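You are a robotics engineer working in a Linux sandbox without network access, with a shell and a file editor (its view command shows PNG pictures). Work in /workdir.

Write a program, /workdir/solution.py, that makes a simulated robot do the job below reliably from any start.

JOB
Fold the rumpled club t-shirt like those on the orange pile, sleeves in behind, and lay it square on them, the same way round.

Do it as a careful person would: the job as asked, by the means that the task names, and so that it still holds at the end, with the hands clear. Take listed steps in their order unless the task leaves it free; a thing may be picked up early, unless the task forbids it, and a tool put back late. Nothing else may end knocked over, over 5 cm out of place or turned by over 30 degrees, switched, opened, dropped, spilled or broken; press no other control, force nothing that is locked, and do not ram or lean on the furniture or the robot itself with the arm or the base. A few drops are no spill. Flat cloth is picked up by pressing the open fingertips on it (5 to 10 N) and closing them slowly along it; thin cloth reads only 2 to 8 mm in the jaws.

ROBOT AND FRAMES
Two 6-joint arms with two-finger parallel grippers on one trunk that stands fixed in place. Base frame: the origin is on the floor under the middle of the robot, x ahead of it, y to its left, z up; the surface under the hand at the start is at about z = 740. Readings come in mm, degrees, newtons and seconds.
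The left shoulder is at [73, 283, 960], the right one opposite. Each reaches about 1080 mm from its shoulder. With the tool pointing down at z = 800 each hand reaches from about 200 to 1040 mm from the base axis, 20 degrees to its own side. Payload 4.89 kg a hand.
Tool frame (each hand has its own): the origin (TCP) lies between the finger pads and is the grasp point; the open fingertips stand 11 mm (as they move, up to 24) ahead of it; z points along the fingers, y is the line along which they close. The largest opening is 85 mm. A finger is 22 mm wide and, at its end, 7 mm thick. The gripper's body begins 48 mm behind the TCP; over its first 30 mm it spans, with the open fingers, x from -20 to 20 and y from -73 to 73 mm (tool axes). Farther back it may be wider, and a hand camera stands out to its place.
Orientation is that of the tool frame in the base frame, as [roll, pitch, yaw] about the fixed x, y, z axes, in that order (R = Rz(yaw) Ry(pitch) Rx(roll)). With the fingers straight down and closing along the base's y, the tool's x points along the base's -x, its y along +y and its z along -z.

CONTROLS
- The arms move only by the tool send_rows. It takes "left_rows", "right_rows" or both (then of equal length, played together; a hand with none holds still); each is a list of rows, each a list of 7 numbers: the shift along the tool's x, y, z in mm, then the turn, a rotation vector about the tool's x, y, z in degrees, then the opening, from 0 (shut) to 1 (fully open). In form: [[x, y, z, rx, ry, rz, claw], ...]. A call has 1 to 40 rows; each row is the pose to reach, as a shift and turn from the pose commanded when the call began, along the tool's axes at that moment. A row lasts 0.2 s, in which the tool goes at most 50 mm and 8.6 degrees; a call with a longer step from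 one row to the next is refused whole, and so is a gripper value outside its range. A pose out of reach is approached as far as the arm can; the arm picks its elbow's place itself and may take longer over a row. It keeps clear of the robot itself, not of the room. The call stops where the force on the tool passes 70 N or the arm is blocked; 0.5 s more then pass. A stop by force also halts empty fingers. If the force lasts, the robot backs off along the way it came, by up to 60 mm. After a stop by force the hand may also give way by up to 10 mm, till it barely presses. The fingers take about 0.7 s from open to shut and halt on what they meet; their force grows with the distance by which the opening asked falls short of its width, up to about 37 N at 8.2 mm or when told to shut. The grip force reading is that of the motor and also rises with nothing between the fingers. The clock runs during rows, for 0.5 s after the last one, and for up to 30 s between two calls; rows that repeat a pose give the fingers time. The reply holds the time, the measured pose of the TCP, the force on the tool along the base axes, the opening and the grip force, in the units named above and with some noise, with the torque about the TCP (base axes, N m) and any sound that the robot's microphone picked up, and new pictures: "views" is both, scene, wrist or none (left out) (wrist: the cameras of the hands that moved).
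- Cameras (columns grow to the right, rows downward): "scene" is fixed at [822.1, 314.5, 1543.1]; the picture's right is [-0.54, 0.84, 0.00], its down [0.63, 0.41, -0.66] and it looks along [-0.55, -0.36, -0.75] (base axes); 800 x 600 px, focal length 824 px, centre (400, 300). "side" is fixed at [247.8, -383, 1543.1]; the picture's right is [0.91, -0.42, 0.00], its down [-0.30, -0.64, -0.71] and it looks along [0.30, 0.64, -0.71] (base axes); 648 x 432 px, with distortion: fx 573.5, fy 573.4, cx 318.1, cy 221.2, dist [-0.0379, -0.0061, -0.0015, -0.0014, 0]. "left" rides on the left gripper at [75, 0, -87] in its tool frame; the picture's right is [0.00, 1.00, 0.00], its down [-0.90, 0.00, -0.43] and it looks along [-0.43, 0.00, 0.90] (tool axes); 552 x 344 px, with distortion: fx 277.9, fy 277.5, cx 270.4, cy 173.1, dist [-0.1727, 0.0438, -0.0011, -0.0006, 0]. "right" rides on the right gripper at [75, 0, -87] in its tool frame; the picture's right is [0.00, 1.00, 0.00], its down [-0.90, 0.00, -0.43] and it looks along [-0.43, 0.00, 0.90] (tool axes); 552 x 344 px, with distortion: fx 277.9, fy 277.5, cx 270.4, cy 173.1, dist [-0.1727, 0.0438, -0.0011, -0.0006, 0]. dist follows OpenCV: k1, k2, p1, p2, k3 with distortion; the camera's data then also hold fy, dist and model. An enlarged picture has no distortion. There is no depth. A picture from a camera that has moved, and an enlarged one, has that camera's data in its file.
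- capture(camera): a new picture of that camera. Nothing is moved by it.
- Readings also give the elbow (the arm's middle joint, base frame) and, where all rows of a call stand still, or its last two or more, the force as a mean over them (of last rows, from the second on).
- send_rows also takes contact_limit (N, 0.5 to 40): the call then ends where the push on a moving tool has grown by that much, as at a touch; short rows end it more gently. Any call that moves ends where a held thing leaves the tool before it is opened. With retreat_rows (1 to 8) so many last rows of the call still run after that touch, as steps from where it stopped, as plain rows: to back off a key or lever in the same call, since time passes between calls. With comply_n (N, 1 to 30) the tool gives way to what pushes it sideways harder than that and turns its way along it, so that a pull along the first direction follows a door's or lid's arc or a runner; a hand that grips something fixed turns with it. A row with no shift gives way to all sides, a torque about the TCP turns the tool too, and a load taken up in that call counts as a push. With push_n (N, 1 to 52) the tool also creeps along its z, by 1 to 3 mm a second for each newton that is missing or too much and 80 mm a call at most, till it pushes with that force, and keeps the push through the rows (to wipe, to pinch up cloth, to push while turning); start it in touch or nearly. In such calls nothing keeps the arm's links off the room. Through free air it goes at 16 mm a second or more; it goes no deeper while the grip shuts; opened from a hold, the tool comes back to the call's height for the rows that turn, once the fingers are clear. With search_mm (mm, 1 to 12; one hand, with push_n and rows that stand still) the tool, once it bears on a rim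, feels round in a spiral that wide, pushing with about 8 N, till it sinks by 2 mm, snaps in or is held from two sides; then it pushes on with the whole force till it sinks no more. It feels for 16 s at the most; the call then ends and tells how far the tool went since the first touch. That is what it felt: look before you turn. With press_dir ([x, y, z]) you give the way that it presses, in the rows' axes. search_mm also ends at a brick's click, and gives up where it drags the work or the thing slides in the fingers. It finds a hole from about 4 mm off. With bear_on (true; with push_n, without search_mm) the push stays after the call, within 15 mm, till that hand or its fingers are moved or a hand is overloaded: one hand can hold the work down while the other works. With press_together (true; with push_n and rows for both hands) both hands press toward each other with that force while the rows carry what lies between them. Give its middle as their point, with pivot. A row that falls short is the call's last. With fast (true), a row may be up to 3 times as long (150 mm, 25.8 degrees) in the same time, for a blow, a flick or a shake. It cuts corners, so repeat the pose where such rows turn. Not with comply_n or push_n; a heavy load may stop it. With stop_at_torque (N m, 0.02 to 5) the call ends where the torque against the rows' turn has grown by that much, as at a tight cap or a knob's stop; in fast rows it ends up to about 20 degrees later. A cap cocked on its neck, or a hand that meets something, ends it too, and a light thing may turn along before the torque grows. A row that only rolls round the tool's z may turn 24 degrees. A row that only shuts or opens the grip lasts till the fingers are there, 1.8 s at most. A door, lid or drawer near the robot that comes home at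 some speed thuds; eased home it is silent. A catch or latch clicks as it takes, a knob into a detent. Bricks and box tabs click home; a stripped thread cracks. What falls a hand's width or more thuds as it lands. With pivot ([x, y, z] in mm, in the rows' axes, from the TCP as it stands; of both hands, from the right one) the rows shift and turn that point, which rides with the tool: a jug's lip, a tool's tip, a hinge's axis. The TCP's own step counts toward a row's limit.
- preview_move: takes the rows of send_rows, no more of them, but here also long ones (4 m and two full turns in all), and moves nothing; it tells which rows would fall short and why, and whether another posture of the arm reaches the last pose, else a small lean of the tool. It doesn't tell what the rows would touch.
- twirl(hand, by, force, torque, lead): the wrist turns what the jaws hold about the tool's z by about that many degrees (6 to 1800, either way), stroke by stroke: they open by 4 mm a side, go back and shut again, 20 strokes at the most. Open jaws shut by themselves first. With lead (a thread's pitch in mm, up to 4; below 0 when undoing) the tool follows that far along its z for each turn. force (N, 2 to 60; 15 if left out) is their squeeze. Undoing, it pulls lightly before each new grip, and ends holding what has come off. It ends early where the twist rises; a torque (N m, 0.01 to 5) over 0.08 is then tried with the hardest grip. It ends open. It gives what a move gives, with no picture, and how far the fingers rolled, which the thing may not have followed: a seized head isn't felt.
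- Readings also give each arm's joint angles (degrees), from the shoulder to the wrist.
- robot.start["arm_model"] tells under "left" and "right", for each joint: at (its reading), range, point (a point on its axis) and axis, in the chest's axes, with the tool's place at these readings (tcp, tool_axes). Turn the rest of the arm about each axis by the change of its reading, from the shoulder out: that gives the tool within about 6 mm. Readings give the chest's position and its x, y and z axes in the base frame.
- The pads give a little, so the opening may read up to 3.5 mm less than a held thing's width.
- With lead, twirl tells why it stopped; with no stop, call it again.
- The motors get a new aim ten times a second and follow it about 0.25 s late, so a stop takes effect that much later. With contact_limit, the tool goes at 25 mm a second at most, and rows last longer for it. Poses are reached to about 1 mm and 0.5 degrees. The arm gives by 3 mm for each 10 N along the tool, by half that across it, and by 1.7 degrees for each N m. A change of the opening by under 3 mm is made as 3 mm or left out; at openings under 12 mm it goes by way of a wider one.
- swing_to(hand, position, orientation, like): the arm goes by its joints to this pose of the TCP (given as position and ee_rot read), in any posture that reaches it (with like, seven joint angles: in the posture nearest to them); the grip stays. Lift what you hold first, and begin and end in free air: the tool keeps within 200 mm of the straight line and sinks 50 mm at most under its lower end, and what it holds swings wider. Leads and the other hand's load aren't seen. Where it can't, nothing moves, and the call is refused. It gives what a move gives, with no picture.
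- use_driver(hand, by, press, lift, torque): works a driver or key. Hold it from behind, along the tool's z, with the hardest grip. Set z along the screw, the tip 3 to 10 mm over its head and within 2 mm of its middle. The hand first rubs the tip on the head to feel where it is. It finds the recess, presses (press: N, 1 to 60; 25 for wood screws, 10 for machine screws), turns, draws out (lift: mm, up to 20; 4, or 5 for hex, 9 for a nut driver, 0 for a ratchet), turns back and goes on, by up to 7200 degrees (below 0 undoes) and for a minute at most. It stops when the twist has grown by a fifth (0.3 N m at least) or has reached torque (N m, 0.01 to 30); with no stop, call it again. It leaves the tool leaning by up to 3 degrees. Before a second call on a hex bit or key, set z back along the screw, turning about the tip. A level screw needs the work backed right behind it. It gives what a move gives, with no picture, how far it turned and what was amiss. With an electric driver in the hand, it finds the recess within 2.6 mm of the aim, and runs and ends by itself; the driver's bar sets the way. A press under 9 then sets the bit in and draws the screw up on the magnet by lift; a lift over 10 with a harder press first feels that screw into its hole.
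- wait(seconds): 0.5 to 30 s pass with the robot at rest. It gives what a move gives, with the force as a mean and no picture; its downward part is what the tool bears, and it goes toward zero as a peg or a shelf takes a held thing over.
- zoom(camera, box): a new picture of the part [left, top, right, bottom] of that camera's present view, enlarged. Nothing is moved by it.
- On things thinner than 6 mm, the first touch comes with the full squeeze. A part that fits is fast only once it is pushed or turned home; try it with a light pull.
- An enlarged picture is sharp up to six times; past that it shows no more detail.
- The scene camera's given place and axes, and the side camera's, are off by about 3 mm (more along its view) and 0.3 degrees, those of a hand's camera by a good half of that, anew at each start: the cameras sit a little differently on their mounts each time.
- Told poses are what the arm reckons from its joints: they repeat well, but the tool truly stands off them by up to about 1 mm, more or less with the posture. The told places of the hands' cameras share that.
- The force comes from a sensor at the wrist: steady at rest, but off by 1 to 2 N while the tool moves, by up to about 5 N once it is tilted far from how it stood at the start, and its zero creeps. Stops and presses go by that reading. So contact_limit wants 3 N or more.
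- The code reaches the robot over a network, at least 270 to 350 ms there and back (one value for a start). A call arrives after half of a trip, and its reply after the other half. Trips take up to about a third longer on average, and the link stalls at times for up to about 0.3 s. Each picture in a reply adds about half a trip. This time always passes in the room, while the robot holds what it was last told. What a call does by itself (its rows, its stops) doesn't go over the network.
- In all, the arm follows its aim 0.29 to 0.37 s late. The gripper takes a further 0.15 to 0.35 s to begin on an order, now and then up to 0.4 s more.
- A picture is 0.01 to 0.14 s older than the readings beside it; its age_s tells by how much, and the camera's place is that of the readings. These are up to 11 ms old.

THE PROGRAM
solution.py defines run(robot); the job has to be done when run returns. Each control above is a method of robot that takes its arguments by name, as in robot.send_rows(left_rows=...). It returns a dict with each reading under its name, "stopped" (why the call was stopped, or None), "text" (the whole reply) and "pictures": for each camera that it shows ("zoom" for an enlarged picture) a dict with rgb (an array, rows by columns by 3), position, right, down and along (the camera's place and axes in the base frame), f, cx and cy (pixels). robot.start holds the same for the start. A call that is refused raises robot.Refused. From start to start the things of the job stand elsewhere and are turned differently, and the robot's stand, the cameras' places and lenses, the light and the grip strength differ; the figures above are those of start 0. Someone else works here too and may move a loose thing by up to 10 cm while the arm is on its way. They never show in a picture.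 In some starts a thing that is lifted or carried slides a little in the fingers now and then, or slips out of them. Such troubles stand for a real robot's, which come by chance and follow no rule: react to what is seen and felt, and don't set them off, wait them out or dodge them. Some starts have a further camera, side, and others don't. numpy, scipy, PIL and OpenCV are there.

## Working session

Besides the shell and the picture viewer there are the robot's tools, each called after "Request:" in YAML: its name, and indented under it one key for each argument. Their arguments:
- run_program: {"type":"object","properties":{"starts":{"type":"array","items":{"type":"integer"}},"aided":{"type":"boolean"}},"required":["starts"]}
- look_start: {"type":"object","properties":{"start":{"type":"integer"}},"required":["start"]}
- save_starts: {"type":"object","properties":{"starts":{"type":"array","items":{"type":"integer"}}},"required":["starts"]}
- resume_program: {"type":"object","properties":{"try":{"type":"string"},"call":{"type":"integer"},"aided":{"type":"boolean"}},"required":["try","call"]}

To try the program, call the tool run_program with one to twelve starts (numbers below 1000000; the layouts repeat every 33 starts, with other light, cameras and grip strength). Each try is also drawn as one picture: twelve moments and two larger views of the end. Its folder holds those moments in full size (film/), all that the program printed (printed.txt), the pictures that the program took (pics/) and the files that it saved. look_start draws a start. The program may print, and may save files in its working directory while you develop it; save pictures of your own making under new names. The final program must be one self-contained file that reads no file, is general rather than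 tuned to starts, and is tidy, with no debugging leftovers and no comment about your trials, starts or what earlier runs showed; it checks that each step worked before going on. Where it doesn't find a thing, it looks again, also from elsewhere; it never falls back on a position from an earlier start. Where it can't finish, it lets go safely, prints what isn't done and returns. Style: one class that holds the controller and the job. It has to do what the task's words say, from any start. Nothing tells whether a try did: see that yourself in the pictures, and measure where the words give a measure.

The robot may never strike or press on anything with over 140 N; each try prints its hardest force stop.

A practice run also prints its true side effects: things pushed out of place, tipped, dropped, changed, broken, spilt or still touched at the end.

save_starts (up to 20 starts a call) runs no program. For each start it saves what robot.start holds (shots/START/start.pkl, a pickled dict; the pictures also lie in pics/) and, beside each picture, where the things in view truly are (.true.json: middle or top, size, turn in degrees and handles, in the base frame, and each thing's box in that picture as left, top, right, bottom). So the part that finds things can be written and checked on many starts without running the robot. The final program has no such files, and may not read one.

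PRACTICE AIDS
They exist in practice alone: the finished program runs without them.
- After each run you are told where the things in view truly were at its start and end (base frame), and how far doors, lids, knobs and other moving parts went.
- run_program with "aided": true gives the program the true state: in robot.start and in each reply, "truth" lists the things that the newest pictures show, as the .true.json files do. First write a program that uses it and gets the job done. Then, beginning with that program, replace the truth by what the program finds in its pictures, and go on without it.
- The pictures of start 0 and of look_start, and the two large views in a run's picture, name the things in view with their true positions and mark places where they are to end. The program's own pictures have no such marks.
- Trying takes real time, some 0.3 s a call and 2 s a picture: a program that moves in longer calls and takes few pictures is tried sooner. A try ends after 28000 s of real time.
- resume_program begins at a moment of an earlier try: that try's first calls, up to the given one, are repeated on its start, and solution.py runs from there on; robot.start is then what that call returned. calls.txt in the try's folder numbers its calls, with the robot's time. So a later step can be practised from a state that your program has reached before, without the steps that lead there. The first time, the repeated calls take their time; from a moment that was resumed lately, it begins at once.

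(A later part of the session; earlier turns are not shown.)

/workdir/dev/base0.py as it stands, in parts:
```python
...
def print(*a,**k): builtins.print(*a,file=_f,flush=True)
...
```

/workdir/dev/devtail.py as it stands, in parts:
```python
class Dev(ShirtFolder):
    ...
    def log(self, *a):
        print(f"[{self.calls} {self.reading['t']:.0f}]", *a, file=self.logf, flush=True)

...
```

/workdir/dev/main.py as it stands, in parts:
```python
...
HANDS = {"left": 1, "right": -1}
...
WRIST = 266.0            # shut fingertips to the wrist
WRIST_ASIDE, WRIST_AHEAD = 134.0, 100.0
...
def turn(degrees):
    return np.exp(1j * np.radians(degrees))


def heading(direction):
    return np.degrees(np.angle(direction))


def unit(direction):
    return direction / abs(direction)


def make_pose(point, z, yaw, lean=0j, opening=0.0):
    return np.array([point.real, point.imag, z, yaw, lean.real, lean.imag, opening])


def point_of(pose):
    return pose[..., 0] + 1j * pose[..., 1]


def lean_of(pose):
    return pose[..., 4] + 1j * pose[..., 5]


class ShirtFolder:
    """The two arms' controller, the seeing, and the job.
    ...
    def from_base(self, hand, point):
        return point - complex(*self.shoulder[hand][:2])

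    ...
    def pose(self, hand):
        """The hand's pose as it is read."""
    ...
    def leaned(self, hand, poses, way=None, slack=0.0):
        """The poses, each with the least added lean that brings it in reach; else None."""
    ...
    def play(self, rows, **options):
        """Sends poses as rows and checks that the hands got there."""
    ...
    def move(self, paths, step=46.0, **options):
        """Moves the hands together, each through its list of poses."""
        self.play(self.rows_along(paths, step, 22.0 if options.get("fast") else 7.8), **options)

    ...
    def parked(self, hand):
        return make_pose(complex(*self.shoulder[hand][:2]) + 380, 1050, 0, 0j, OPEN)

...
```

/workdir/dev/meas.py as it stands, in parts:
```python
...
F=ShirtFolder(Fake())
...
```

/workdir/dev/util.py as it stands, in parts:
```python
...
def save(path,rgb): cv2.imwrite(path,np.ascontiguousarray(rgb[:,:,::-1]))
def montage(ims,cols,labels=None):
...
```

```bash
cd /workdir/dev; grep -v "pile (" ../runs/009_start15/log.txt | sed 's/np\.\(float64\|int64\|complex128\)//g' | cut -c1-230 | sed -n 5,200p; echo; grep -v "pile (" ../runs/009_start2/log.txt | sed 's/np\.\(float64\|int64\|complex128\)//g' | cut -c1-200 | sed -n '1,6p;30,62p'; python3 vs.py 009 15 shirt 4 400 380
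```

```text
[12 15]   play 3   | r [682, -66, 1130, 0, 10, 0] w85.1 g0 F[0, -1, 0] | l [440, 420, 1049, 0, 0, 0] w85.1 g0 F[0, 0, 0]
[21 23]   play 10   | l [500, 458, 1274, 0, 14, 0] w85.1 g0 F[0, 0, 0] | r [439, -420, 1049, 0, 0, 0] w85.1 g0 F[0, 0, 0]
[23 28]   play 10   | l [691, 342, 1265, 0, 5, 0] w85.1 g0 F[0, 0, 0] | r [696, -63, 1129, 0, 10, 0] w85.1 g0 F[0, 0, 0]
[31 28] LOOK 2 ((30717), True, None) [{'name': 'orange t-shirt', 'centre': [771.0, 313.0, 770.0], 'top_z': 828.0, 'own_corners': [[691.0, 304.0, 742.0], [771.0, 283.0, 745.0], [791.0, 230.0, 741.0], [686.0, 376.0, 741.0]], 'lies_o
[31 28]   body None packet None
[31 28] EVENT toss
[32 35]   play 10   | l [677, 371, 897, -5, -8, 1] w52.4 g0 F[0, 0, 0] | r [439, -420, 1051, 0, 0, 0] w85.1 g0 F[0, -1, 0]
[33 37]   play 6   | l [676, 373, 738, -5, -8, 1] w52.9 g1 F[0, 0, 3]
[34 41]   play 10 {'push_n': 6}  | l [674, 348, 742, -5, -8, 1] w4.8 g35 F[0, 2, 6]
[35 47]   play 27   | l [666, 584, 763, -5, 0, 0] w4.8 g35 F[0, 0, 0]
[36 49]   play 4   | l [666, 584, 766, -5, 0, 0] w31.9 g0 F[0, 0, 0]
[37 51]   play 5   | l [665, 620, 900, -5, 0, 0] w31.9 g0 F[1, 0, -1]
[38 54]   play 10   | l [665, 373, 1266, 0, 10, 0] w84.8 g0 F[1, 1, -1] | r [696, -63, 1130, 0, 10, -1] w84.8 g0 F[0, 0, 1]
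[49 54] LOOK 3 ((74078), True, (684.9522664289757+406.23155203186815j)) [{'name': 'orange t-shirt', 'centre': [670.0, 371.0, 755.0], 'top_z': 788.0, 'own_corners': [[655.0, 407.0, 746.0], [563.0, 160.0, 745.0], [722.0, 151.0, 742.
[49 54]   body None packet None
[49 54] EVENT toss
[50 64]   play 10   | l [669, 597, 897, -30, -7, 4] w52.1 g0 F[1, 0, 0] | r [569, 179, 898, 60, -4, -7] w52.1 g0 F[0, 0, 1]
[51 66]   play 6   | l [671, 598, 738, -30, -7, 4] w52.1 g0 F[0, 0, 3] | r [568, 179, 738, 60, -4, -7] w52.4 g0 F[1, 0, 2]
[52 70]   play 10 {'push_n': 6}  | l [659, 577, 742, -30, -7, 4] w3.9 g35 F[2, 4, 6] | r [590, 166, 741, 59, -4, -7] w3.9 g35 F[-1, 1, 4]
[53 75]   play 14   | l [497, 588, 1278, -90, 0, 0] w3.9 g35 F[0, 0, 0] | r [495, 173, 1277, 90, -7, -10] w3.9 g35 F[0, 0, 0]
[54 78]   play 2 {'contact_limit': 3.5} stopped in row 2 (right hand): the force on the tool changed by as much as was asked; the commanded pose now lies on the row's line, as far along as the tool got | l [496, 630, 1279, -90, 0,
[55 81]   play 11 {'fast': True}  | l [496, 662, 1320, -90, 0, 0] w3.9 g35 F[0, -2, -1] | r [496, 172, 1317, 90, -11, -14] w3.9 g35 F[0, 2, -1]
[56 86]   play 20   | l [905, 662, 752, -90, 6, -1] w3.9 g35 F[0, -2, 0] | r [908, 173, 758, 90, -23, -23] w3.9 g35 F[0, 2, -1]
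[57 88]   play 4   | l [905, 662, 755, -90, 6, -1] w31.9 g0 F[1, 1, -1] | r [908, 173, 760, 90, -23, -23] w31.9 g0 F[0, 0, -1]
[58 90]   play 5   | l [940, 661, 901, -90, -6, -2] w31.9 g0 F[0, 0, 0] | r [923, 149, 899, 90, -29, -19] w31.9 g0 F[0, 0, -1]
[59 94]   play 14   | l [676, 419, 1264, 0, 8, 0] w84.8 g0 F[1, 1, 0] | r [696, -61, 1131, 0, 10, -1] w85.1 g0 F[0, 0, 1]
[66 98]   play 1   | l [709, 437, 1265, 0, 3, 0] w84.8 g0 F[0, 1, -1] | r [686, -76, 1130, 0, 10, 0] w85.1 g0 F[0, 0, 0]
[72 98] LOOK 4 ((96447), True, None) [{'name': 'orange t-shirt', 'centre': [836.0, 458.0, 749.0], 'top_z': 789.0, 'own_corners': [[722.0, 431.0, 757.0], [912.0, 224.0, 742.0], [666.0, 280.0, 747.0], [920.0, 646.0, 763.0]], 'lies_o
[72 98]   body None packet None
[72 98] EVENT toss
[73 106]   play 11   | l [949, 667, 900, 58, -7, -5] w52.1 g0 F[0, 0, 0] | r [688, 285, 897, 55, -8, -10] w52.1 g0 F[0, -1, 0]
[74 109]   play 6   | l [948, 665, 737, 57, -3, -4] w52.1 g0 F[0, -1, 2] | r [684, 288, 738, 55, -5, -8] w52.1 g1 F[1, -1, 2]
[75 113]   play 10 {'push_n': 6}  | l [928, 679, 741, 57, -3, -4] w1.7 g35 F[4, -2, 7] | r [704, 275, 742, 55, -5, -8] w4.5 g8 F[-3, 1, 6]
[76 119]   play 2   | r [704, 275, 742, 55, -5, -8] w4.5 g8 F[-1, 0, 1]
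[77 125]   play 22   | l [495, 635, 1276, -90, 0, 0] w1.7 g35 F[0, -1, 0] | r [499, 170, 1275, 90, -7, -10] w4.5 g7 F[1, 2, 0]
[78 126]   play 2 {'contact_limit': 3.5} stopped in row 1 (left hand): the force on the tool changed by as much as was asked; the commanded pose now lies on the row's line, as far along as the tool got | l [496, 650, 1277, -90, 0,
[79 130]   play 11 {'fast': True}  | l [495, 659, 1320, -90, 0, 0] w1.7 g35 F[0, -3, -1] | r [495, 170, 1319, 90, -11, -14] w4.5 g8 F[0, 3, 0]
[80 135]   play 20   | l [905, 659, 753, -90, 6, -1] w1.7 g35 F[0, -3, -1] | r [906, 171, 753, 90, -22, -23] w4.5 g8 F[-1, 4, 0]
[81 138]   play 4   | l [905, 661, 756, -90, 5, -2] w31.6 g0 F[0, 0, 0] | r [906, 171, 756, 90, -23, -23] w31.6 g0 F[1, 0, -1]
[82 140]   play 5   | l [940, 662, 900, -90, -6, -2] w31.6 g0 F[0, 0, 0] | r [921, 147, 900, 90, -28, -18] w31.6 g0 F[0, -1, 0]
[83 144]   play 13   | l [676, 416, 1265, 0, 9, 0] w85.1 g0 F[0, 0, 0] | r [687, -76, 1130, 0, 10, 0] w85.1 g0 F[0, 0, 1]
[90 148]   play 1   | l [701, 423, 1265, 0, 5, 0] w85.1 g0 F[0, 0, 0] | r [687, -76, 1130, 0, 10, 0] w85.1 g0 F[0, 0, 1]
[96 148] LOOK 5 ((115511), True, None) [{'name': 'orange t-shirt', 'centre': [828.0, 438.0, 746.0], 'top_z': 768.0, 'own_corners': [[660.0, 651.0, 752.0], [599.0, 311.0, 742.0], [904.0, 151.0, 747.0], [886.0, 661.0, 749.0]], 'lies
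[96 148]   body None packet None
[96 148] EVENT spread_by_hem
[97 155]   play 14   | l [665, 630, 899, -104, -3, 1] w40.0 g0 F[0, 0, 1] | r [605, 329, 901, 86, -4, -8] w40.0 g0 F[0, 0, 0]
[98 157]   play 6   | l [663, 631, 740, -104, -3, 1] w40.3 g0 F[0, 0, 3] | r [608, 330, 741, 86, -4, -7] w40.0 g0 F[0, -1, 1]
[99 160]   play 8 {'push_n': 6}  | l [681, 626, 742, -104, -3, 0] w3.6 g5 F[-2, 1, 5] | r [628, 329, 742, 86, -4, -7] w3.1 g8 F[-2, 0, 5]
[100 167]   play 2   | l [681, 626, 742, -104, -3, 1] w3.6 g6 F[0, 0, 1] | r [628, 329, 743, 86, -4, -7] w2.8 g35 F[-1, 0, 1]
[101 172]   play 15   | l [447, 463, 1276, -94, 0, 0] w3.6 g6 F[0, 0, 0] | r [448, 163, 1277, 96, -4, -6] w2.8 g35 F[0, -1, 0]
[102 173]   play 2 {'contact_limit': 3.5}  | l [445, 481, 1281, -94, 0, 0] w3.6 g6 F[0, -2, -1] | r [446, 146, 1280, 96, -3, -4] w2.8 g34 F[0, 1, -1]
[103 178]   play 20   | l [922, 482, 752, -94, 8, 0] w3.6 g4 F[0, -1, 0] | r [923, 154, 754, 96, -25, -23] w2.8 g35 F[-1, 2, 0]
[104 181]   play 4   | l [922, 483, 754, -94, 8, 0] w32.5 g0 F[0, 0, 0] | r [924, 154, 756, 96, -25, -23] w31.6 g0 F[-1, 0, -1]
[105 184]   play 5   | l [956, 482, 900, -94, -4, 0] w32.5 g0 F[0, 0, 0] | r [937, 131, 900, 96, -30, -19] w31.6 g0 F[0, 0, 0]
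[106 188]   play 14   | l [669, 338, 1266, 0, 9, 0] w85.1 g0 F[0, 1, -1] | r [687, -77, 1130, 0, 10, 0] w85.1 g0 F[0, 0, 1]
[111 188] pile None 775.1 [([696.0, -17.0, 771.0], -66.0), ([704.0, -8.0, 750.0], -68.0)]
[117 188] LOOK 6 ((174830), True, None) [{'name': 'orange t-shirt', 'centre': [703.0, 318.0, 743.0], 'top_z': 761.0, 'own_corners': [[952.0, 499.0, 748.0], [958.0, 160.0, 751.0], [584.0, 58.0, 742.0], [577.0, 563.0, 749.0]], 'lies
[117 188]   body ((0.26), 483, -179) packet None
[117 188] EVENT fold_flap
[118 197]   play 11   | r [592, 61, 899, 1, 0, -3] w36.1 g0 F[0, -1, 0] | l [933, 150, 899, 1, -7, -2] w36.4 g0 F[1, 0, 0]
[119 199]   play 6  stopped in row 6 (right hand): the force on the tool passed its limit at 70 N (the readings are from after the stop); the commanded pose is now the measured one | r [592, 62, 781, 1, 0, -3] w36.1 g0 F[0, 0, 1] 
[119 199] EVENT TROUBLE stopped in row 6 (right hand): the force on the tool passed its limit at 70 N (the readings are from after the stop); the commanded pose is now the measured one
[120 201]   play 4   | l [933, 149, 783, 1, -4, -3] w45.6 g0 F[0, 0, 0] | r [593, 62, 784, 1, 0, -2] w45.1 g0 F[0, 0, 1]
[121 203]   play 3   | l [933, 150, 900, 1, -7, 2] w45.6 g0 F[1, 1, 0] | r [593, 61, 900, 1, 0, 0] w45.1 g0 F[0, -1, 0]
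[122 207]   play 11   | l [669, 341, 1264, 0, 7, 0] w85.1 g0 F[0, 0, 0] | r [687, -76, 1130, 0, 10, 0] w85.1 g0 F[0, 0, 0]
[127 207] pile None 775.1 [([696.0, -17.0, 771.0], -66.0), ([704.0, -8.0, 750.0], -68.0)]
[133 207] LOOK 7 ((174746), True, None) [{'name': 'orange t-shirt', 'centre': [703.0, 318.0, 743.0], 'top_z': 761.0, 'own_corners': [[952.0, 499.0, 748.0], [958.0, 160.0, 751.0], [584.0, 58.0, 742.0], [577.0, 563.0, 749.0]], 'lies
[133 207]   body ((0.27), 483, -179) packet None
[133 207] EVENT fold_flap
[134 216]   play 11   | r [592, 61, 900, 1, 0, -3] w35.6 g0 F[0, 0, 0] | l [932, 150, 899, 1, -7, -2] w35.6 g0 F[0, 0, 0]
[135 218]   play 6   | r [594, 60, 747, 1, 0, -3] w41.7 g4 F[0, -3, 18] | l [934, 149, 741, 1, -3, -3] w35.6 g0 F[0, 0, 1]
[136 226]   play 8 {'push_n': 6}  | r [593, 77, 751, 1, 0, -3] w32.8 g18 F[0, -4, 7] | l [933, 167, 742, 1, -3, -3] w2.0 g35 F[-1, -1, 6]
[137 229]   play 16   | r [589, 189, 858, 1, 0, 11] w32.8 g18 F[0, -1, 1] | l [932, 215, 787, 1, -2, 12] w2.0 g35 F[0, 0, 0]
[137 229] EVENT TROUBLE the right hand fell short
[138 233]   play 15   | l [439, 419, 1049, 0, 0, 0] w85.1 g0 F[0, 0, 0]
[139 234]   play 4   | l [440, 420, 1052, 0, 0, 0] w45.1 g0 F[1, 0, -1] | r [590, 188, 861, 1, 0, 11] w45.1 g0 F[1, 0, 0]
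[140 236]   play 3   | l [440, 420, 1092, 0, 0, 0] w45.1 g0 F[0, 1, 0] | r [590, 189, 901, 1, 0, 0] w45.1 g0 F[0, 0, 0]
[141 239]   play 8   | l [656, 373, 1264, 0, 11, 0] w85.1 g0 F[0, 0, -1] | r [686, -76, 1129, 0, 10, 0] w85.1 g0 F[0, 0, 0]
[146 239] pile None 775.1 [([695.0, 16.0, 771.0], -68.0), ([705.0, 21.0, 750.0], -70.0)]
[148 245]   play 2   | l [682, 330, 1265, 0, 7, 1] w85.1 g0 F[0, 1, -1] | r [687, -77, 1129, 0, 10, 0] w85.1 g0 F[0, 0, 1]
[154 245] LOOK 8 ((176041), True, None) [{'name': 'orange t-shirt', 'centre': [704.0, 319.0, 744.0], 'top_z': 765.0, 'own_corners': [[953.0, 498.0, 748.0], [961.0, 158.0, 750.0], [587.0, 80.0, 748.0], [577.0, 563.0, 749.0]], 'lies
[154 245]   body None packet None
[154 245] EVENT fold_flap
[155 251]   play 11   | r [573, 50, 899, 1, 0, -3] w35.6 g0 F[0, 0, 0] | l [933, 154, 899, 1, -7, -2] w36.1 g0 F[1, 0, 0]
[156 253]   play 6  stopped in row 6 (right hand): the force on the tool passed its limit at 70 N (the readings are from after the stop); the commanded pose is now the measured one | r [573, 50, 780, 1, 0, -3] w35.6 g0 F[-1, 0, 2]
[156 253] EVENT TROUBLE stopped in row 6 (right hand): the force on the tool passed its limit at 70 N (the readings are from after the stop); the commanded pose is now the measured one
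[157 255]   play 4   | l [933, 154, 783, 1, -3, -3] w44.8 g0 F[0, 0, 0] | r [573, 50, 784, 1, 0, -3] w44.8 g0 F[0, 0, 0]
[158 257]   play 3   | l [933, 153, 900, 1, -7, 2] w44.8 g0 F[0, 0, 0] | r [573, 50, 899, 1, 0, 0] w44.8 g0 F[0, -1, 0]
[159 260]   play 11   | l [684, 330, 1265, 0, 7, 0] w85.1 g0 F[1, 1, -1] | r [687, -77, 1129, 0, 10, 0] w85.1 g0 F[0, 0, 1]
[164 260] pile None 775.1 [([696.0, 17.0, 771.0], -68.0), ([706.0, 22.0, 750.0], -70.0)]
[170 260] LOOK 9 ((176129), True, None) [{'name': 'orange t-shirt', 'centre': [704.0, 319.0, 744.0], 'top_z': 765.0, 'own_corners': [[953.0, 498.0, 748.0], [961.0, 158.0, 750.0], [588.0, 80.0, 748.0], [577.0, 563.0, 749.0]], 'lies
[170 260]   body None packet None

[1 2]   play 1   | l [548, 456, 1016, 0, 0, 0] w0.0 g29 F[0, 0, 0] | r [559, -50, 1001, 0, 0, 0] w0.0 g28 F[0, 0, 0]
[2 4]   play 8   | l [500, 260, 1274, 0, 14, 0] w85.2 g0 F[0, 0, 0] | r [500, -260, 1274, 0, 14, 0] w85.2 g0 F[0, 1, 0]
[5 8]   play 7   | r [566, -156, 1131, 0, 14, 0] w85.2 g0 F[-1, 0, 0] | l [438, 419, 1051, 0, 0, 0] w85.2 g0 F[1, 0, 0]
[9 11]   play 4   | r [707, -156, 1129, 0, 14, 0] w85.2 g0 F[-1, 0, 0] | l [440, 421, 1050, 0, 0, 0] w85.2 g0 F[0, 0, 0]
[18 17]   play 9   | l [501, 317, 1274, 0, 14, 0] w85.2 g0 F[0, 0, 0] | r [441, -420, 1051, 0, 0, 0] w85.2 g0 F[0, 0, 0]
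[20 21]   play 9   | l [636, 230, 1265, 0, 9, 0] w85.2 g0 F[0, 0, 0] | r [710, -156, 1128, 0, 14, 0] w85.2 g0 F[-1, 0, -1]
[55 89]   play 4   | l [863, 397, 756, -78, 10, 0] w32.4 g0 F[0, 0, 0] | r [861, 66, 754, 98, -4, -8] w32.0 g0 F[0, 0, 0]
[56 91]   play 5   | l [897, 397, 900, -77, 0, 0] w32.0 g0 F[0, 0, 0] | r [896, 66, 899, 98, -16, -9] w32.0 g0 F[1, 0, 0]
[57 94]   play 14   | l [632, 260, 1265, 0, 11, 0] w85.2 g0 F[0, 0, 0] | r [709, -156, 1131, 0, 14, 0] w85.2 g0 F[0, 1, 0]
[68 94] LOOK 4 ((167970), True, None) [{'name': 'orange t-shirt', 'centre': [635.0, 228.0, 744.0], 'top_z': 765.0, 'own_corners': [[883.0, 398.0, 755.0], [869.0, 65.0, 753.0], [548.0, 3.0, 741.0], [53
[68 94]   body ((0.56), 481, 178) packet None
[68 94] EVENT fold_flap
[69 103]   play 11   | r [537, 5, 900, -1, 0, -3] w36.0 g0 F[0, 0, 0] | l [855, 55, 901, -2, 0, -3] w35.6 g0 F[0, 0, 0]
[70 105]   play 6   | r [537, 6, 741, -1, 0, -3] w36.0 g0 F[0, 0, 3] | l [856, 56, 740, -2, 0, -3] w35.6 g0 F[1, 0, 3]
[71 108]   play 8 {'push_n': 6}  | r [538, 24, 742, -2, 0, -3] w2.8 g12 F[0, -2, 5] | l [856, 74, 742, -2, 0, -3] w3.6 g12 F[0, -2, 6]
[72 110]   play 10   | r [541, 184, 828, -2, 0, 18] w2.4 g13 F[0, -1, 0] | l [858, 156, 784, -2, 1, 19] w3.2 g12 F[0, 0, 0]
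[72 110] EVENT TROUBLE the right hand fell short
[73 113]   play 14   | l [672, 273, 935, -1, 0, 10] w62.8 g0 F[0, 0, 0]
[74 115]   play 4   | l [673, 273, 938, -1, 0, 10] w44.8 g0 F[0, 0, 0] | r [541, 183, 831, -2, 1, 18] w44.8 g0 F[0, -1, 0]
[75 116]   play 4   | l [673, 273, 978, -1, 0, 0] w44.8 g0 F[0, 0, 0] | r [541, 183, 900, -2, 0, 0] w44.8 g0 F[0, 0, 0]
[76 120]   play 10   | l [642, 265, 1266, 0, 11, 0] w84.8 g0 F[0, -1, 0] | r [710, -157, 1131, 0, 14, 0] w85.2 g0 F[-1, 0, 0]
[85 120] LOOK 5 ((135592), True, None) [{'name': 'orange t-shirt', 'centre': [636.0, 248.0, 746.0], 'top_z': 772.0, 'own_corners': [[887.0, 395.0, 752.0], [880.0, 171.0, 750.0], [566.0, 211.0, 755.0],
[85 120]   body None packet None
[85 120] EVENT fold_flap
[86 127]   play 10   | l [533, 464, 899, -1, 0, 3] w36.4 g0 F[1, 0, 0] | r [440, -420, 1051, 0, 0, 0] w85.2 g0 F[0, 0, 0]
[87 129]   play 6   | l [534, 467, 741, -1, 0, 3] w36.4 g0 F[0, 0, 4]
[88 132]   play 8 {'push_n': 6}  | l [534, 449, 742, -1, 0, 3] w2.8 g11 F[1, 2, 5]
[89 134]   play 2   | l [535, 449, 742, -1, 0, 3] w2.4 g35 F[0, 1, 2]
[90 137]   play 9   | l [527, 218, 750, -2, -1, -30] w2.4 g36 F[0, -1, 1]
[91 139]   play 4   | l [527, 218, 752, -2, -1, -30] w26.4 g0 F[0, 0, 2]
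[92 141]   play 6   | l [526, 183, 900, -2, 0, 0] w26.4 g0 F[1, 0, 0]
[93 144]   play 9   | l [650, 310, 1266, 0, 11, 0] w85.2 g0 F[0, 0, 0] | r [710, -158, 1131, 0, 14, 0] w85.2 g0 F[-1, 0, -1]
[102 144] LOOK 6 ((107044), True, None) [{'name': 'orange t-shirt', 'centre': [637.0, 226.0, 747.0], 'top_z': 771.0, 'own_corners': [[883.0, 317.0, 747.0], [880.0, 171.0, 750.0], [565.0, 204.0, 754.0]
[102 144]   body None packet None
[102 144] EVENT fold_flap
[103 151]   play 10   | l [861, 360, 898, -2, 1, 3] w35.6 g0 F[0, 0, 0] | r [439, -419, 1051, 0, 0, 0] w85.2 g0 F[0, 0, 0]
[104 153]   play 6   | l [865, 360, 742, -1, 0, 3] w36.0 g0 F[-1, 1, 6]
[105 156]   play 8 {'push_n': 6}  | l [865, 343, 744, -1, 0, 3] w2.4 g14 F[0, 3, 6]
[106 158]   play 9   | l [862, 306, 750, -1, -1, -30] w2.4 g14 F[0, 0, 3]
```

View /workdir/pics/a.png

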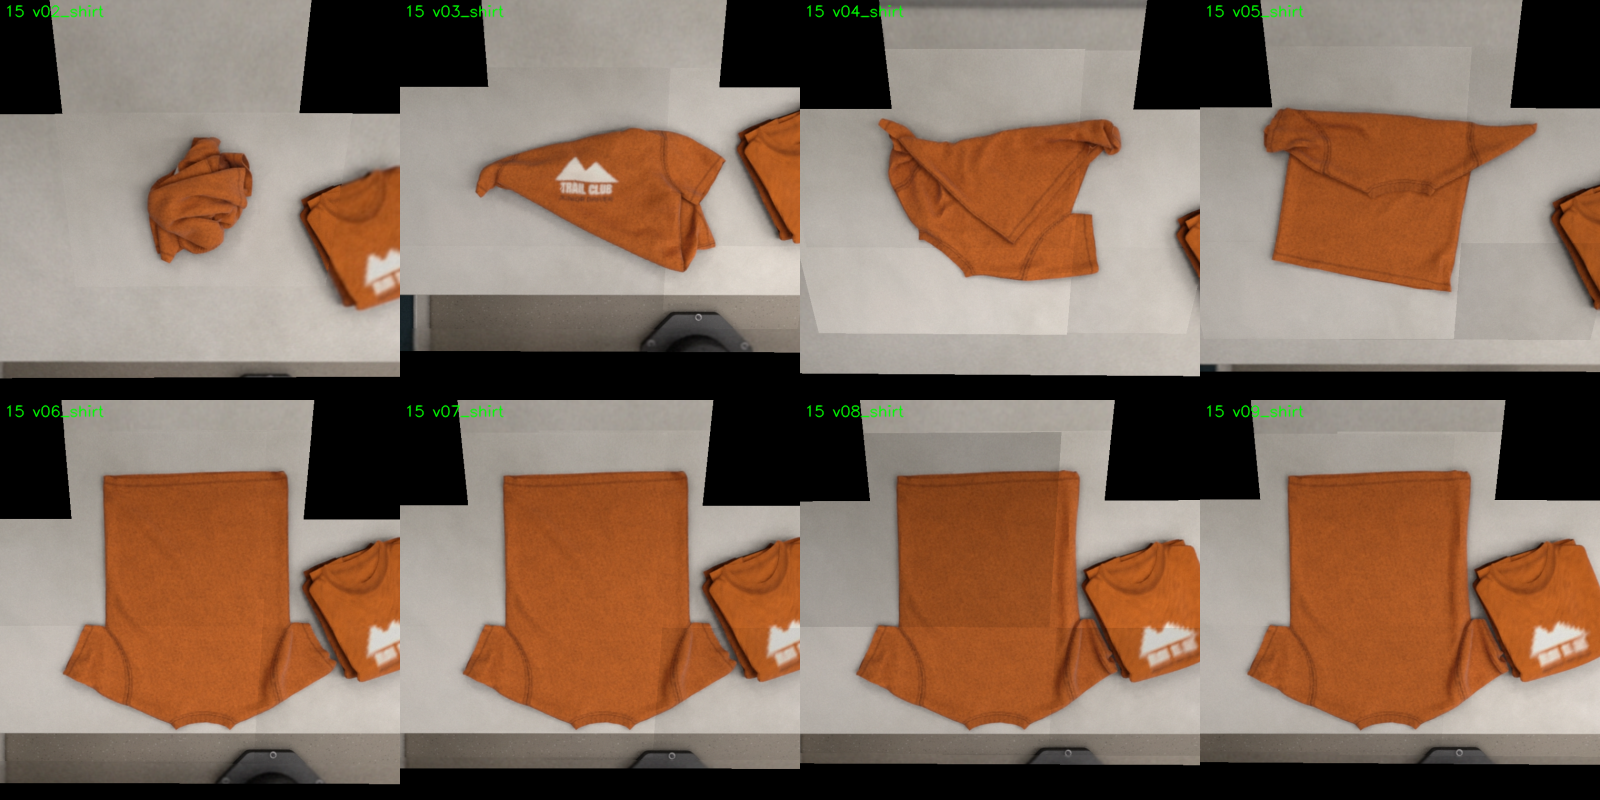

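```bash
cd /workdir/dev; cat > arms.py <<'EOF'
import re,ast
from meas import *
def skeleton(hand,pose):
    s=HANDS[hand]; sh=F.shoulder[hand]; lean=lean_of(pose); ang=np.radians(abs(lean)); up=np.sin(ang)*turn(heading(lean))
    wrist=F.from_base(hand,point_of(pose))+WRIST*up
    out=np.sqrt(abs(wrist)**2-WRIST_ASIDE**2); plane=wrist/(out-1j*s*WRIST_ASIDE)
    tilt=np.arctan2((up*plane.conj()).real,np.cos(ang))
    w=complex(out-WRIST_AHEAD*np.cos(tilt),pose[2]-sh[2]+WRIST*np.cos(ang)+WRIST_AHEAD*np.sin(tilt))
    e=425*unit(w)*np.exp(1j*np.arccos(np.clip((425**2+abs(w)**2-392**2)/(2*425*abs(w)),-1,1)))
    P=lambda q,v:np.r_[(lambda c:(c.real,c.imag))(complex(*sh[:2])+plane*complex(q.real,-s*v)),sh[2]+q.imag]
    return np.array([P(0j,138),P(e,138),P(e,7),P(w,7),P(w,134),np.r_[(lambda c:(c.real,c.imag))(complex(*sh[:2])+wrist),pose[2]+WRIST*np.cos(ang)],pose[:3]])
def gap(l,r):
    a,b=[np.vstack([np.linspace(p,q,12) for p,q in zip(k,k[1:])]) for k in (skeleton('left',l),skeleton('right',r))]
    d=np.linalg.norm(a[:,None]-b[None],axis=2); i,j=np.unravel_index(d.argmin(),d.shape); return round(d.min()),int(i//12),int(j//12)
if __name__=='__main__':
  st=F.robot.start
  for h in HANDS: print(skeleton(h,F.pose(h)).round(),st[h+'_elbow'])
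  for k in sys.argv[2].split(','):
    last={}; out=[]; L=open(f'../runs/{sys.argv[1]}_start{k}/log.txt').read().split('\n'); ev=''
    for n,line in enumerate(L):
        if 'EVENT' in line: ev=line.split('EVENT')[1][:12]
        for h,p in re.findall(r'\| ([lr]) (\[[^\]]*\])',line): last[h]=np.array(ast.literal_eval(p)+[0],float)
        if ' play ' in line and len(last)==2:
            g=gap(last['l'],last['r'])
            if g[0]<175 or 'short' in L[n+1]: out.append((line.split(']')[0][1:],ev,g,'SHORT' if 'short' in L[n+1] else ''))
    print(k,*out,sep='\n   ')
EOF
python3 arms.py 009 0,1,2,3,4,5,6,8,9,15,16,18; ls ../runs/009_start2/pics | head -20
```

```text
[[  73.  283.  960.]
 [  41.  280. 1384.]
 [  29.  410. 1384.]
 [ 418.  446. 1346.]
 [ 430.  319. 1346.]
 [ 529.  328. 1346.]
 [ 529.  328. 1080.]] [30.0, 410.0, 1383.9]
[[  26. -286.  960.]
 [  68. -275. 1383.]
 [ 101. -402. 1383.]
 [ 472. -307. 1302.]
 [ 441. -184. 1302.]
 [ 538. -159. 1302.]
 [ 538. -159. 1036.]] [100.9, -401.9, 1382.8]
0
   ('107 169', ' fold_flap', (104, 2, 4), '')
   ('108 172', ' fold_flap', (156, 2, 4), '')
   ('109 175', ' fold_flap', (159, 2, 4), '')
   ('110 178', ' fold_flap', (159, 2, 4), '')
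   ('126 202', ' fold_in_hal', (174, 4, 4), '')
   ('127 205', ' fold_in_hal', (174, 4, 4), '')
   ('141 226', ' stack', (172, 5, 5), '')
   ('142 228', ' stack', (172, 4, 4), '')
   ('143 231', ' stack', (172, 4, 4), '')
   ('144 238', ' stack', (154, 4, 4), '')
   ('145 241', ' stack', (122, 4, 3), '')
   ('146 243', ' stack', (119, 4, 3), '')
   ('147 245', ' stack', (124, 4, 3), '')
1
   ('73 113', ' fold_flap', (172, 0, 3), '')
   ('74 115', ' fold_flap', (171, 0, 3), '')
   ('75 118', ' fold_flap', (157, 0, 4), '')
   ('86 131', ' fold_flap', (122, 2, 4), '')
   ('87 134', ' fold_flap', (174, 2, 4), '')
   ('119 187', ' stack', (170, 4, 4), '')
   ('120 190', ' stack', (172, 4, 4), '')
   ('121 193', ' stack', (172, 4, 4), '')
   ('122 199', ' stack', (171, 5, 5), '')
   ('123 203', ' stack', (139, 4, 3), '')
   ('124 205', ' stack', (140, 4, 3), '')
   ('125 207', ' stack', (144, 4, 3), '')
2
   ('31 34', ' toss', (164, 5, 3), '')
   ('72 110', ' fold_flap', (131, 2, 4), 'SHORT')
   ('73 113', ' TROUBLE the', (130, 3, 4), '')
   ('74 115', ' TROUBLE the', (130, 3, 4), '')
   ('75 116', ' TROUBLE the', (125, 3, 4), '')
   ('121 179', ' fold_in_hal', (174, 4, 4), '')
   ('122 186', ' fold_in_hal', (174, 4, 4), '')
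3
   ('73 113', ' fold_flap', (171, 0, 3), '')
   ('74 115', ' fold_flap', (170, 0, 3), '')
   ('75 117', ' fold_flap', (158, 0, 4), '')
   ('86 130', ' fold_flap', (121, 2, 4), '')
   ('87 132', ' fold_flap', (173, 2, 4), '')
   ('119 181', ' stack', (170, 4, 4), '')
   ('120 184', ' stack', (171, 4, 4), '')
   ('121 187', ' stack', (170, 5, 5), '')
   ('122 194', ' stack', (168, 5, 5), '')
   ('123 198', ' stack', (124, 4, 3), '')
   ('124 200', ' stack', (126, 4, 3), '')
   ('125 202', ' stack', (136, 4, 3), '')
4
   ('90 136', ' fold_flap', (104, 2, 4), '')
   ('91 138', ' fold_flap', (156, 2, 4), '')
   ('92 141', ' fold_flap', (158, 2, 4), '')
   ('93 144', ' fold_flap', (158, 2, 4), '')
   ('124 193', ' stack', (173, 4, 4), '')
   ('125 196', ' stack', (170, 5, 5), '')
   ('126 200', ' stack', (170, 4, 4), '')
   ('127 206', ' stack', (171, 5, 5), '')
   ('128 210', ' stack', (130, 4, 3), '')
   ('129 212', ' stack', (129, 4, 3), '')
   ('130 214', ' stack', (133, 4, 3), '')
5
   ('75 116', ' fold_flap', (161, 0, 4), '')
   ('86 129', ' fold_flap', (139, 2, 4), '')
   ('120 185', ' stack', (171, 4, 4), '')
   ('121 188', ' stack', (171, 5, 5), '')
   ('122 191', ' stack', (170, 5, 5), '')
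   ('123 194', ' stack', (169, 4, 4), '')
   ('124 200', ' stack', (171, 5, 5), '')
   ('125 204', ' stack', (143, 4, 3), '')
   ('126 206', ' stack', (138, 4, 3), '')
   ('127 207', ' stack', (149, 4, 4), '')
6
   ('73 112', ' fold_flap', (170, 0, 3), '')
   ('74 114', ' fold_flap', (167, 0, 3), '')
   ('75 116', ' fold_flap', (155, 0, 4), '')
   ('86 129', ' fold_flap', (116, 2, 4), '')
   ('87 132', ' fold_flap', (172, 2, 4), '')
   ('88 134', ' fold_flap', (173, 2, 4), '')
   ('89 137', ' fold_flap', (173, 2, 4), '')
   ('120 185', ' stack', (171, 4, 4), '')
   ('121 187', ' stack', (171, 4, 4), '')
   ('122 191', ' stack', (170, 4, 4), '')
   ('123 194', ' stack', (169, 4, 4), '')
   ('124 200', ' stack', (170, 5, 5), '')
   ('125 204', ' stack', (133, 4, 3), '')
   ('126 206', ' stack', (133, 4, 3), '')
   ('127 207', ' stack', (137, 4, 3), '')
8
   ('73 124', ' fold_flap', (162, 0, 3), '')
   ('74 125', ' fold_flap', (163, 0, 3), '')
   ('75 128', ' fold_flap', (143, 2, 4), '')
   ('86 142', ' fold_flap', (106, 2, 4), '')
   ('87 144', ' fold_flap', (158, 2, 4), '')
   ('88 147', ' fold_flap', (164, 2, 4), '')
   ('89 149', ' fold_flap', (164, 2, 4), '')
   ('104 171', ' fold_in_hal', (174, 4, 4), '')
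   ('105 174', ' fold_in_hal', (174, 4, 4), '')
   ('107 179', ' TROUBLE the', (174, 4, 4), '')
   ('122 201', ' fold_in_hal', (174, 4, 4), '')
   ('136 221', ' stack', (173, 4, 4), '')
   ('137 224', ' stack', (172, 4, 4), '')
   ('138 227', ' stack', (171, 4, 4), '')
   ('139 233', ' stack', (173, 5, 5), '')
   ('140 237', ' stack', (172, 4, 4), '')
   ('141 239', ' stack', (172, 4, 4), '')
   ('142 241', ' stack', (172, 4, 4), '')
9
   ('86 131', ' fold_flap', (119, 2, 4), '')
   ('87 134', ' fold_flap', (169, 0, 3), '')
   ('88 137', ' fold_flap', (167, 0, 3), '')
   ('89 140', ' fold_flap', (166, 0, 3), '')
   ('104 161', ' fold_in_hal', (174, 4, 4), '')
   ('105 164', ' fold_in_hal', (174, 4, 4), '')
   ('106 167', ' fold_in_hal', (174, 4, 4), '')
   ('120 188', ' stack', (172, 4, 4), '')
   ('121 190', ' stack', (172, 5, 5), '')
   ('122 193', ' stack', (172, 5, 5), '')
   ('123 200', ' stack', (172, 5, 5), '')
   ('124 206', ' stack', (151, 4, 4), '')
   ('125 210', ' stack', (125, 4, 3), '')
   ('126 212', ' stack', (125, 4, 3), '')
   ('127 213', ' stack', (127, 4, 3), '')
15
   ('137 229', ' fold_flap', (125, 0, 4), 'SHORT')
16
   ('86 129', ' fold_flap', (123, 2, 4), '')
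   ('87 132', ' fold_flap', (166, 2, 4), '')
   ('88 135', ' fold_flap', (169, 2, 4), '')
   ('89 138', ' fold_flap', (168, 2, 4), '')
   ('107 170', ' fold_in_hal', (171, 4, 4), '')
   ('108 172', ' fold_in_hal', (171, 4, 4), '')
   ('120 187', ' stack', (172, 4, 4), '')
   ('121 189', ' stack', (172, 5, 5), '')
   ('122 194', ' stack', (171, 4, 4), '')
   ('123 200', ' stack', (168, 4, 4), '')
   ('124 204', ' stack', (129, 4, 3), '')
   ('125 206', ' stack', (122, 4, 3), '')
   ('126 207', ' stack', (140, 4, 3), '')
18
   ('77 124', ' fold_flap', (158, 0, 3), '')
   ('78 126', ' fold_flap', (158, 0, 3), '')
   ('79 128', ' fold_flap', (139, 0, 4), '')
   ('123 185', ' fold_in_hal', (169, 4, 4), '')
   ('124 187', ' fold_in_hal', (161, 4, 4), '')
   ('125 190', ' fold_in_hal', (169, 4, 4), '')
   ('126 193', ' fold_in_hal', (168, 4, 4), '')
   ('127 195', ' fold_in_hal', (160, 4, 4), '')
   ('141 217', ' stack', (171, 5, 5), '')
   ('142 219', ' stack', (172, 5, 5), '')
   ('143 222', ' stack', (170, 5, 5), '')
   ('144 228', ' stack', (171, 5, 5), '')
   ('145 232', ' stack', (166, 4, 4), '')
   ('146 233', ' stack', (170, 4, 4), '')
   ('147 235', ' stack', (170, 4, 4), '')
000_left.json
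000_left.png
000_right.json
000_right.png
000_scene.json
000_scene.png
000_side.json
000_side.png
003_zoom.json
003_zoom.png
004_zoom.json
004_zoom.png
007_zoom.json
007_zoom.png
008_zoom.json
008_zoom.png
009_zoom.json
009_zoom.png
012_zoom.json
012_zoom.png
```

```bash
cd /workdir/dev; cat > probe.py <<'EOF'

import json
def skeleton(F,hand,pose):
    s=HANDS[hand]; sh=F.shoulder[hand]; lean=lean_of(pose); ang=np.radians(abs(lean)); up=np.sin(ang)*turn(heading(lean))
    wrist=F.from_base(hand,point_of(pose))+WRIST*up
    out=np.sqrt(abs(wrist)**2-WRIST_ASIDE**2); plane=wrist/(out-1j*s*WRIST_ASIDE)
    tilt=np.arctan2((up*plane.conj()).real,np.cos(ang))
    w=complex(out-WRIST_AHEAD*np.cos(tilt),pose[2]-sh[2]+WRIST*np.cos(ang)+WRIST_AHEAD*np.sin(tilt))
    e=425*unit(w)*np.exp(1j*np.arccos(np.clip((425**2+abs(w)**2-392**2)/(2*425*abs(w)),-1,1)))
    P=lambda q,v:np.r_[(lambda c:(c.real,c.imag))(complex(*sh[:2])+plane*complex(q.real,-s*v)),sh[2]+q.imag]
    return np.array([P(0j,138),P(e,138),P(e,7),P(w,7),P(w,134),np.r_[(lambda c:(c.real,c.imag))(complex(*sh[:2])+wrist),pose[2]+WRIST*np.cos(ang)],pose[:3]])
def gap(F,l,r):
    a,b=[np.vstack([np.linspace(p,q,12) for p,q in zip(k,k[1:])]) for k in (skeleton(F,'left',l),skeleton(F,'right',r))]
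    return np.linalg.norm(a[:,None]-b[None],axis=2).min()
def run(robot):
    F=ShirtFolder(robot); rng=np.random.default_rng(int(robot.start['left_position'][0]*10))
    out=open('probe.txt','w'); n=0
    park={h:F.parked(h) for h in HANDS}
    F.move({h:[park[h]] for h in HANDS})
    while n<45:
        mid=complex(rng.uniform(380,780),rng.uniform(-400,350)); z=rng.uniform(880,940)
        kind=rng.integers(2)
        if kind==0:
            way=turn(rng.uniform(-45,45)); half=rng.uniform(70,90); lean=rng.uniform(-12,12)*way
            goal={h:make_pose(mid+1j*s*way*half,z,heading(way)-90*s,lean,rng.choice([0,45])) for h,s in HANDS.items()}
        else:
            way=turn(rng.choice([-90,90])+rng.normal(0,15)); half=rng.uniform(130,180); lean=rng.uniform(-30,30)*1j
            goal={h:make_pose(mid+1j*s*way*half,z,rng.choice([0,0,0,-90*s]),lean,rng.choice([0,40])) for h,s in HANDS.items()}
        d=rng.uniform(0.15,0.85)
        begin={h:goal[h]+make_pose(1j*s*400*(d if s>0 else 1-d),0,0) for h,s in HANDS.items()}
        path={h:F.leaned(h,np.linspace(begin[h],goal[h],121)) for h in HANDS}
        if any(p is None for p in path.values()): continue
        g=np.array([gap(F,l,r) for l,r in zip(path['left'][::3],path['right'][::3])])
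        if g[0]<200 or g.min()>(175 if kind==0 else 120): continue
        first=3*max(0,np.argmax(g<190)-1)
        n+=1
        try:
            F.move({h:[path[h][first]] for h in HANDS})
            short=False
            rows={h:path[h][first+1:] for h in HANDS}
            for i in range(0,len(rows['left']),40):
                part={h:rows[h][i:i+40] for h in HANDS}
                try: F.play(part)
                except RuntimeError as e: short=True
                short=short or any(np.linalg.norm(F.pose(h)[:3]-part[h][-1][:3])>3 for h in HANDS)
                if short: break
            print(json.dumps(dict(short=bool(short),kind=int(kind),l=F.pose('left').tolist(),r=F.pose('right').tolist(),stopped=F.reading['stopped'],w=[F.reading[h+'_width'] for h in HANDS],
                  text=F.reading['text'][:400] if short and n<6 else '')),file=out,flush=True)
            F.move({h:[path[h][0],park[h]] for h in HANDS})
        except RuntimeError as e:
            print(json.dumps(dict(error=str(e))),file=out,flush=True)
            for h in HANDS:
                try: F.move({h:[park[h]]})
                except RuntimeError: pass
EOF
cat main.py probe.py > ../solution.py
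python3 - <<'EOF'
from util import *
ims=[cv2.imread(f'../runs/009_start2/pics/{n}_zoom.png')[:,:,::-1] for n in ('019',)]
save('../pics/a.png',montage(ims,1))
EOF
ls ../runs/009_start2/pics | sed -n 20,40p | tr '\n' ' '
```

```text
012_zoom.png 013_zoom.json 013_zoom.png 014_zoom.json 014_zoom.png 015_zoom.json 015_zoom.png 016_zoom.json 016_zoom.png 017_zoom.json 017_zoom.png 018_zoom.json 018_zoom.png 019_zoom.json 019_zoom.png 022_zoom.json 022_zoom.png 024_zoom.json 024_zoom.png 025_zoom.json 025_zoom.png 
```

Request:
run_program:
  starts: [0,1,2,3,4,5]
  aided: true

```text
start 0: the program ran to its end; ended at 658 s after 140 calls; force stops 0; side effects: none; picture: runs/010_start0/film.png
truly, at the start (base frame, mm): orange t-shirt middle [500.0, -5.0, 770.0], its own corners (two of the hem, then the upper outer ends) [[428.0, 30.0, 742.0], [484.0, -31.0, 745.0], [472.0, -87.0, 741.0], [463.0, 93.0, 741.0]], the middle of its top edge [592.0, -48.0, 749.0], 17% lying open; folded orange t-shirt middle [430.0, -277.0, 771.0], turned -68.0 degrees; folded orange t-shirt middle [438.0, -266.0, 750.0], turned -71.0 degrees
truly, at the end (base frame, mm): orange t-shirt middle [500.0, -5.0, 770.0], its own corners (two of the hem, then the upper outer ends) [[428.0, 30.0, 742.0], [484.0, -31.0, 745.0], [472.0, -87.0, 741.0], [463.0, 93.0, 741.0]], the middle of its top edge [592.0, -48.0, 749.0], 17% lying open; folded orange t-shirt middle [430.0, -277.0, 771.0], turned -68.0 degrees; folded orange t-shirt middle [438.0, -266.0, 750.0], turned -71.0 degrees

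start 1: the program ran to its end; ended at 652 s after 142 calls; force stops 1, the hardest at 70 N; side effects: none; picture: runs/010_start1/film.png
truly, at the start (base frame, mm): orange t-shirt middle [534.0, 68.0, 770.0], its own corners (two of the hem, then the upper outer ends) [[454.0, 78.0, 742.0], [526.0, 38.0, 745.0], [533.0, -19.0, 741.0], [467.0, 149.0, 741.0]], the middle of its top edge [635.0, 57.0, 749.0], 18% lying open; folded orange t-shirt middle [477.0, -376.0, 771.0], turned -89.0 degrees; folded orange t-shirt middle [486.0, -372.0, 750.0], turned -91.0 degrees
truly, at the end (base frame, mm): orange t-shirt middle [534.0, 68.0, 770.0], its own corners (two of the hem, then the upper outer ends) [[454.0, 78.0, 742.0], [526.0, 38.0, 745.0], [533.0, -19.0, 741.0], [467.0, 149.0, 741.0]], the middle of its top edge [635.0, 57.0, 749.0], 18% lying open; folded orange t-shirt middle [477.0, -376.0, 771.0], turned -89.0 degrees; folded orange t-shirt middle [486.0, -372.0, 750.0], turned -91.0 degrees

start 2: the program ran to its end; ended at 630 s after 138 calls; force stops 0; side effects: none; picture: runs/010_start2/film.png
truly, at the start (base frame, mm): orange t-shirt middle [665.0, 166.0, 770.0], its own corners (two of the hem, then the upper outer ends) [[584.0, 167.0, 742.0], [661.0, 135.0, 745.0], [674.0, 80.0, 741.0], [589.0, 239.0, 741.0]], the middle of its top edge [766.0, 166.0, 749.0], 18% lying open; folded orange t-shirt middle [682.0, -155.0, 771.0], turned -85.0 degrees; folded orange t-shirt middle [694.0, -147.0, 750.0], turned -87.0 degrees
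truly, at the end (base frame, mm): orange t-shirt middle [665.0, 166.0, 770.0], its own corners (two of the hem, then the upper outer ends) [[584.0, 167.0, 742.0], [661.0, 135.0, 745.0], [674.0, 80.0, 741.0], [589.0, 239.0, 741.0]], the middle of its top edge [766.0, 166.0, 749.0], 18% lying open

start 3: the program ran to its end; ended at 652 s after 142 calls; force stops 1, the hardest at 119 N; side effects: none; picture: runs/010_start3/film.png
truly, at the start (base frame, mm): orange t-shirt middle [486.0, -82.0, 770.0], its own corners (two of the hem, then the upper outer ends) [[408.0, -63.0, 742.0], [476.0, -111.0, 745.0], [477.0, -167.0, 741.0], [428.0, 6.0, 741.0]], the middle of its top edge [586.0, -103.0, 749.0], 17% lying open; folded orange t-shirt middle [437.0, -427.0, 771.0], turned -98.0 degrees; folded orange t-shirt middle [447.0, -431.0, 750.0], turned -101.0 degrees
truly, at the end (base frame, mm): orange t-shirt middle [486.0, -82.0, 770.0], its own corners (two of the hem, then the upper outer ends) [[408.0, -63.0, 742.0], [476.0, -111.0, 745.0], [477.0, -167.0, 741.0], [428.0, 6.0, 741.0]], the middle of its top edge [586.0, -103.0, 749.0], 17% lying open; folded orange t-shirt middle [437.0, -427.0, 771.0], turned -98.0 degrees; folded orange t-shirt middle [447.0, -431.0, 750.0], turned -101.0 degrees

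start 4: the program ran to its end; ended at 670 s after 142 calls; force stops 0; side effects: none; picture: runs/010_start4/film.png
truly, at the start (base frame, mm): orange t-shirt middle [645.0, 58.0, 770.0], its own corners (two of the hem, then the upper outer ends) [[579.0, 104.0, 742.0], [624.0, 35.0, 745.0], [604.0, -18.0, 741.0], [623.0, 161.0, 741.0]], the middle of its top edge [729.0, 1.0, 749.0], 18% lying open; folded orange t-shirt middle [527.0, -395.0, 771.0], turned -82.0 degrees; folded orange t-shirt middle [539.0, -384.0, 750.0], turned -85.0 degrees
truly, at the end (base frame, mm): orange t-shirt middle [645.0, 58.0, 770.0], its own corners (two of the hem, then the upper outer ends) [[579.0, 104.0, 742.0], [624.0, 35.0, 745.0], [604.0, -18.0, 741.0], [623.0, 161.0, 741.0]], the middle of its top edge [729.0, 1.0, 749.0], 18% lying open; folded orange t-shirt middle [527.0, -395.0, 771.0], turned -82.0 degrees; folded orange t-shirt middle [539.0, -384.0, 750.0], turned -85.0 degrees

start 5: the program ran to its end; ended at 670 s after 143 calls; force stops 0; side effects: none; picture: runs/010_start5/film.png
truly, at the start (base frame, mm): orange t-shirt middle [471.0, -42.0, 770.0], its own corners (two of the hem, then the upper outer ends) [[394.0, -23.0, 742.0], [460.0, -71.0, 745.0], [460.0, -128.0, 741.0], [415.0, 46.0, 741.0]], the middle of its top edge [570.0, -66.0, 749.0], 18% lying open; folded orange t-shirt middle [442.0, -366.0, 771.0], turned -94.0 degrees; folded orange t-shirt middle [451.0, -367.0, 750.0], turned -97.0 degrees
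truly, at the end (base frame, mm): orange t-shirt middle [471.0, -42.0, 770.0], its own corners (two of the hem, then the upper outer ends) [[394.0, -23.0, 742.0], [460.0, -71.0, 745.0], [460.0, -128.0, 741.0], [415.0, 46.0, 741.0]], the middle of its top edge [570.0, -66.0, 749.0], 18% lying open; folded orange t-shirt middle [442.0, -366.0, 771.0], turned -94.0 degrees; folded orange t-shirt middle [451.0, -367.0, 750.0], turned -97.0 degrees
```

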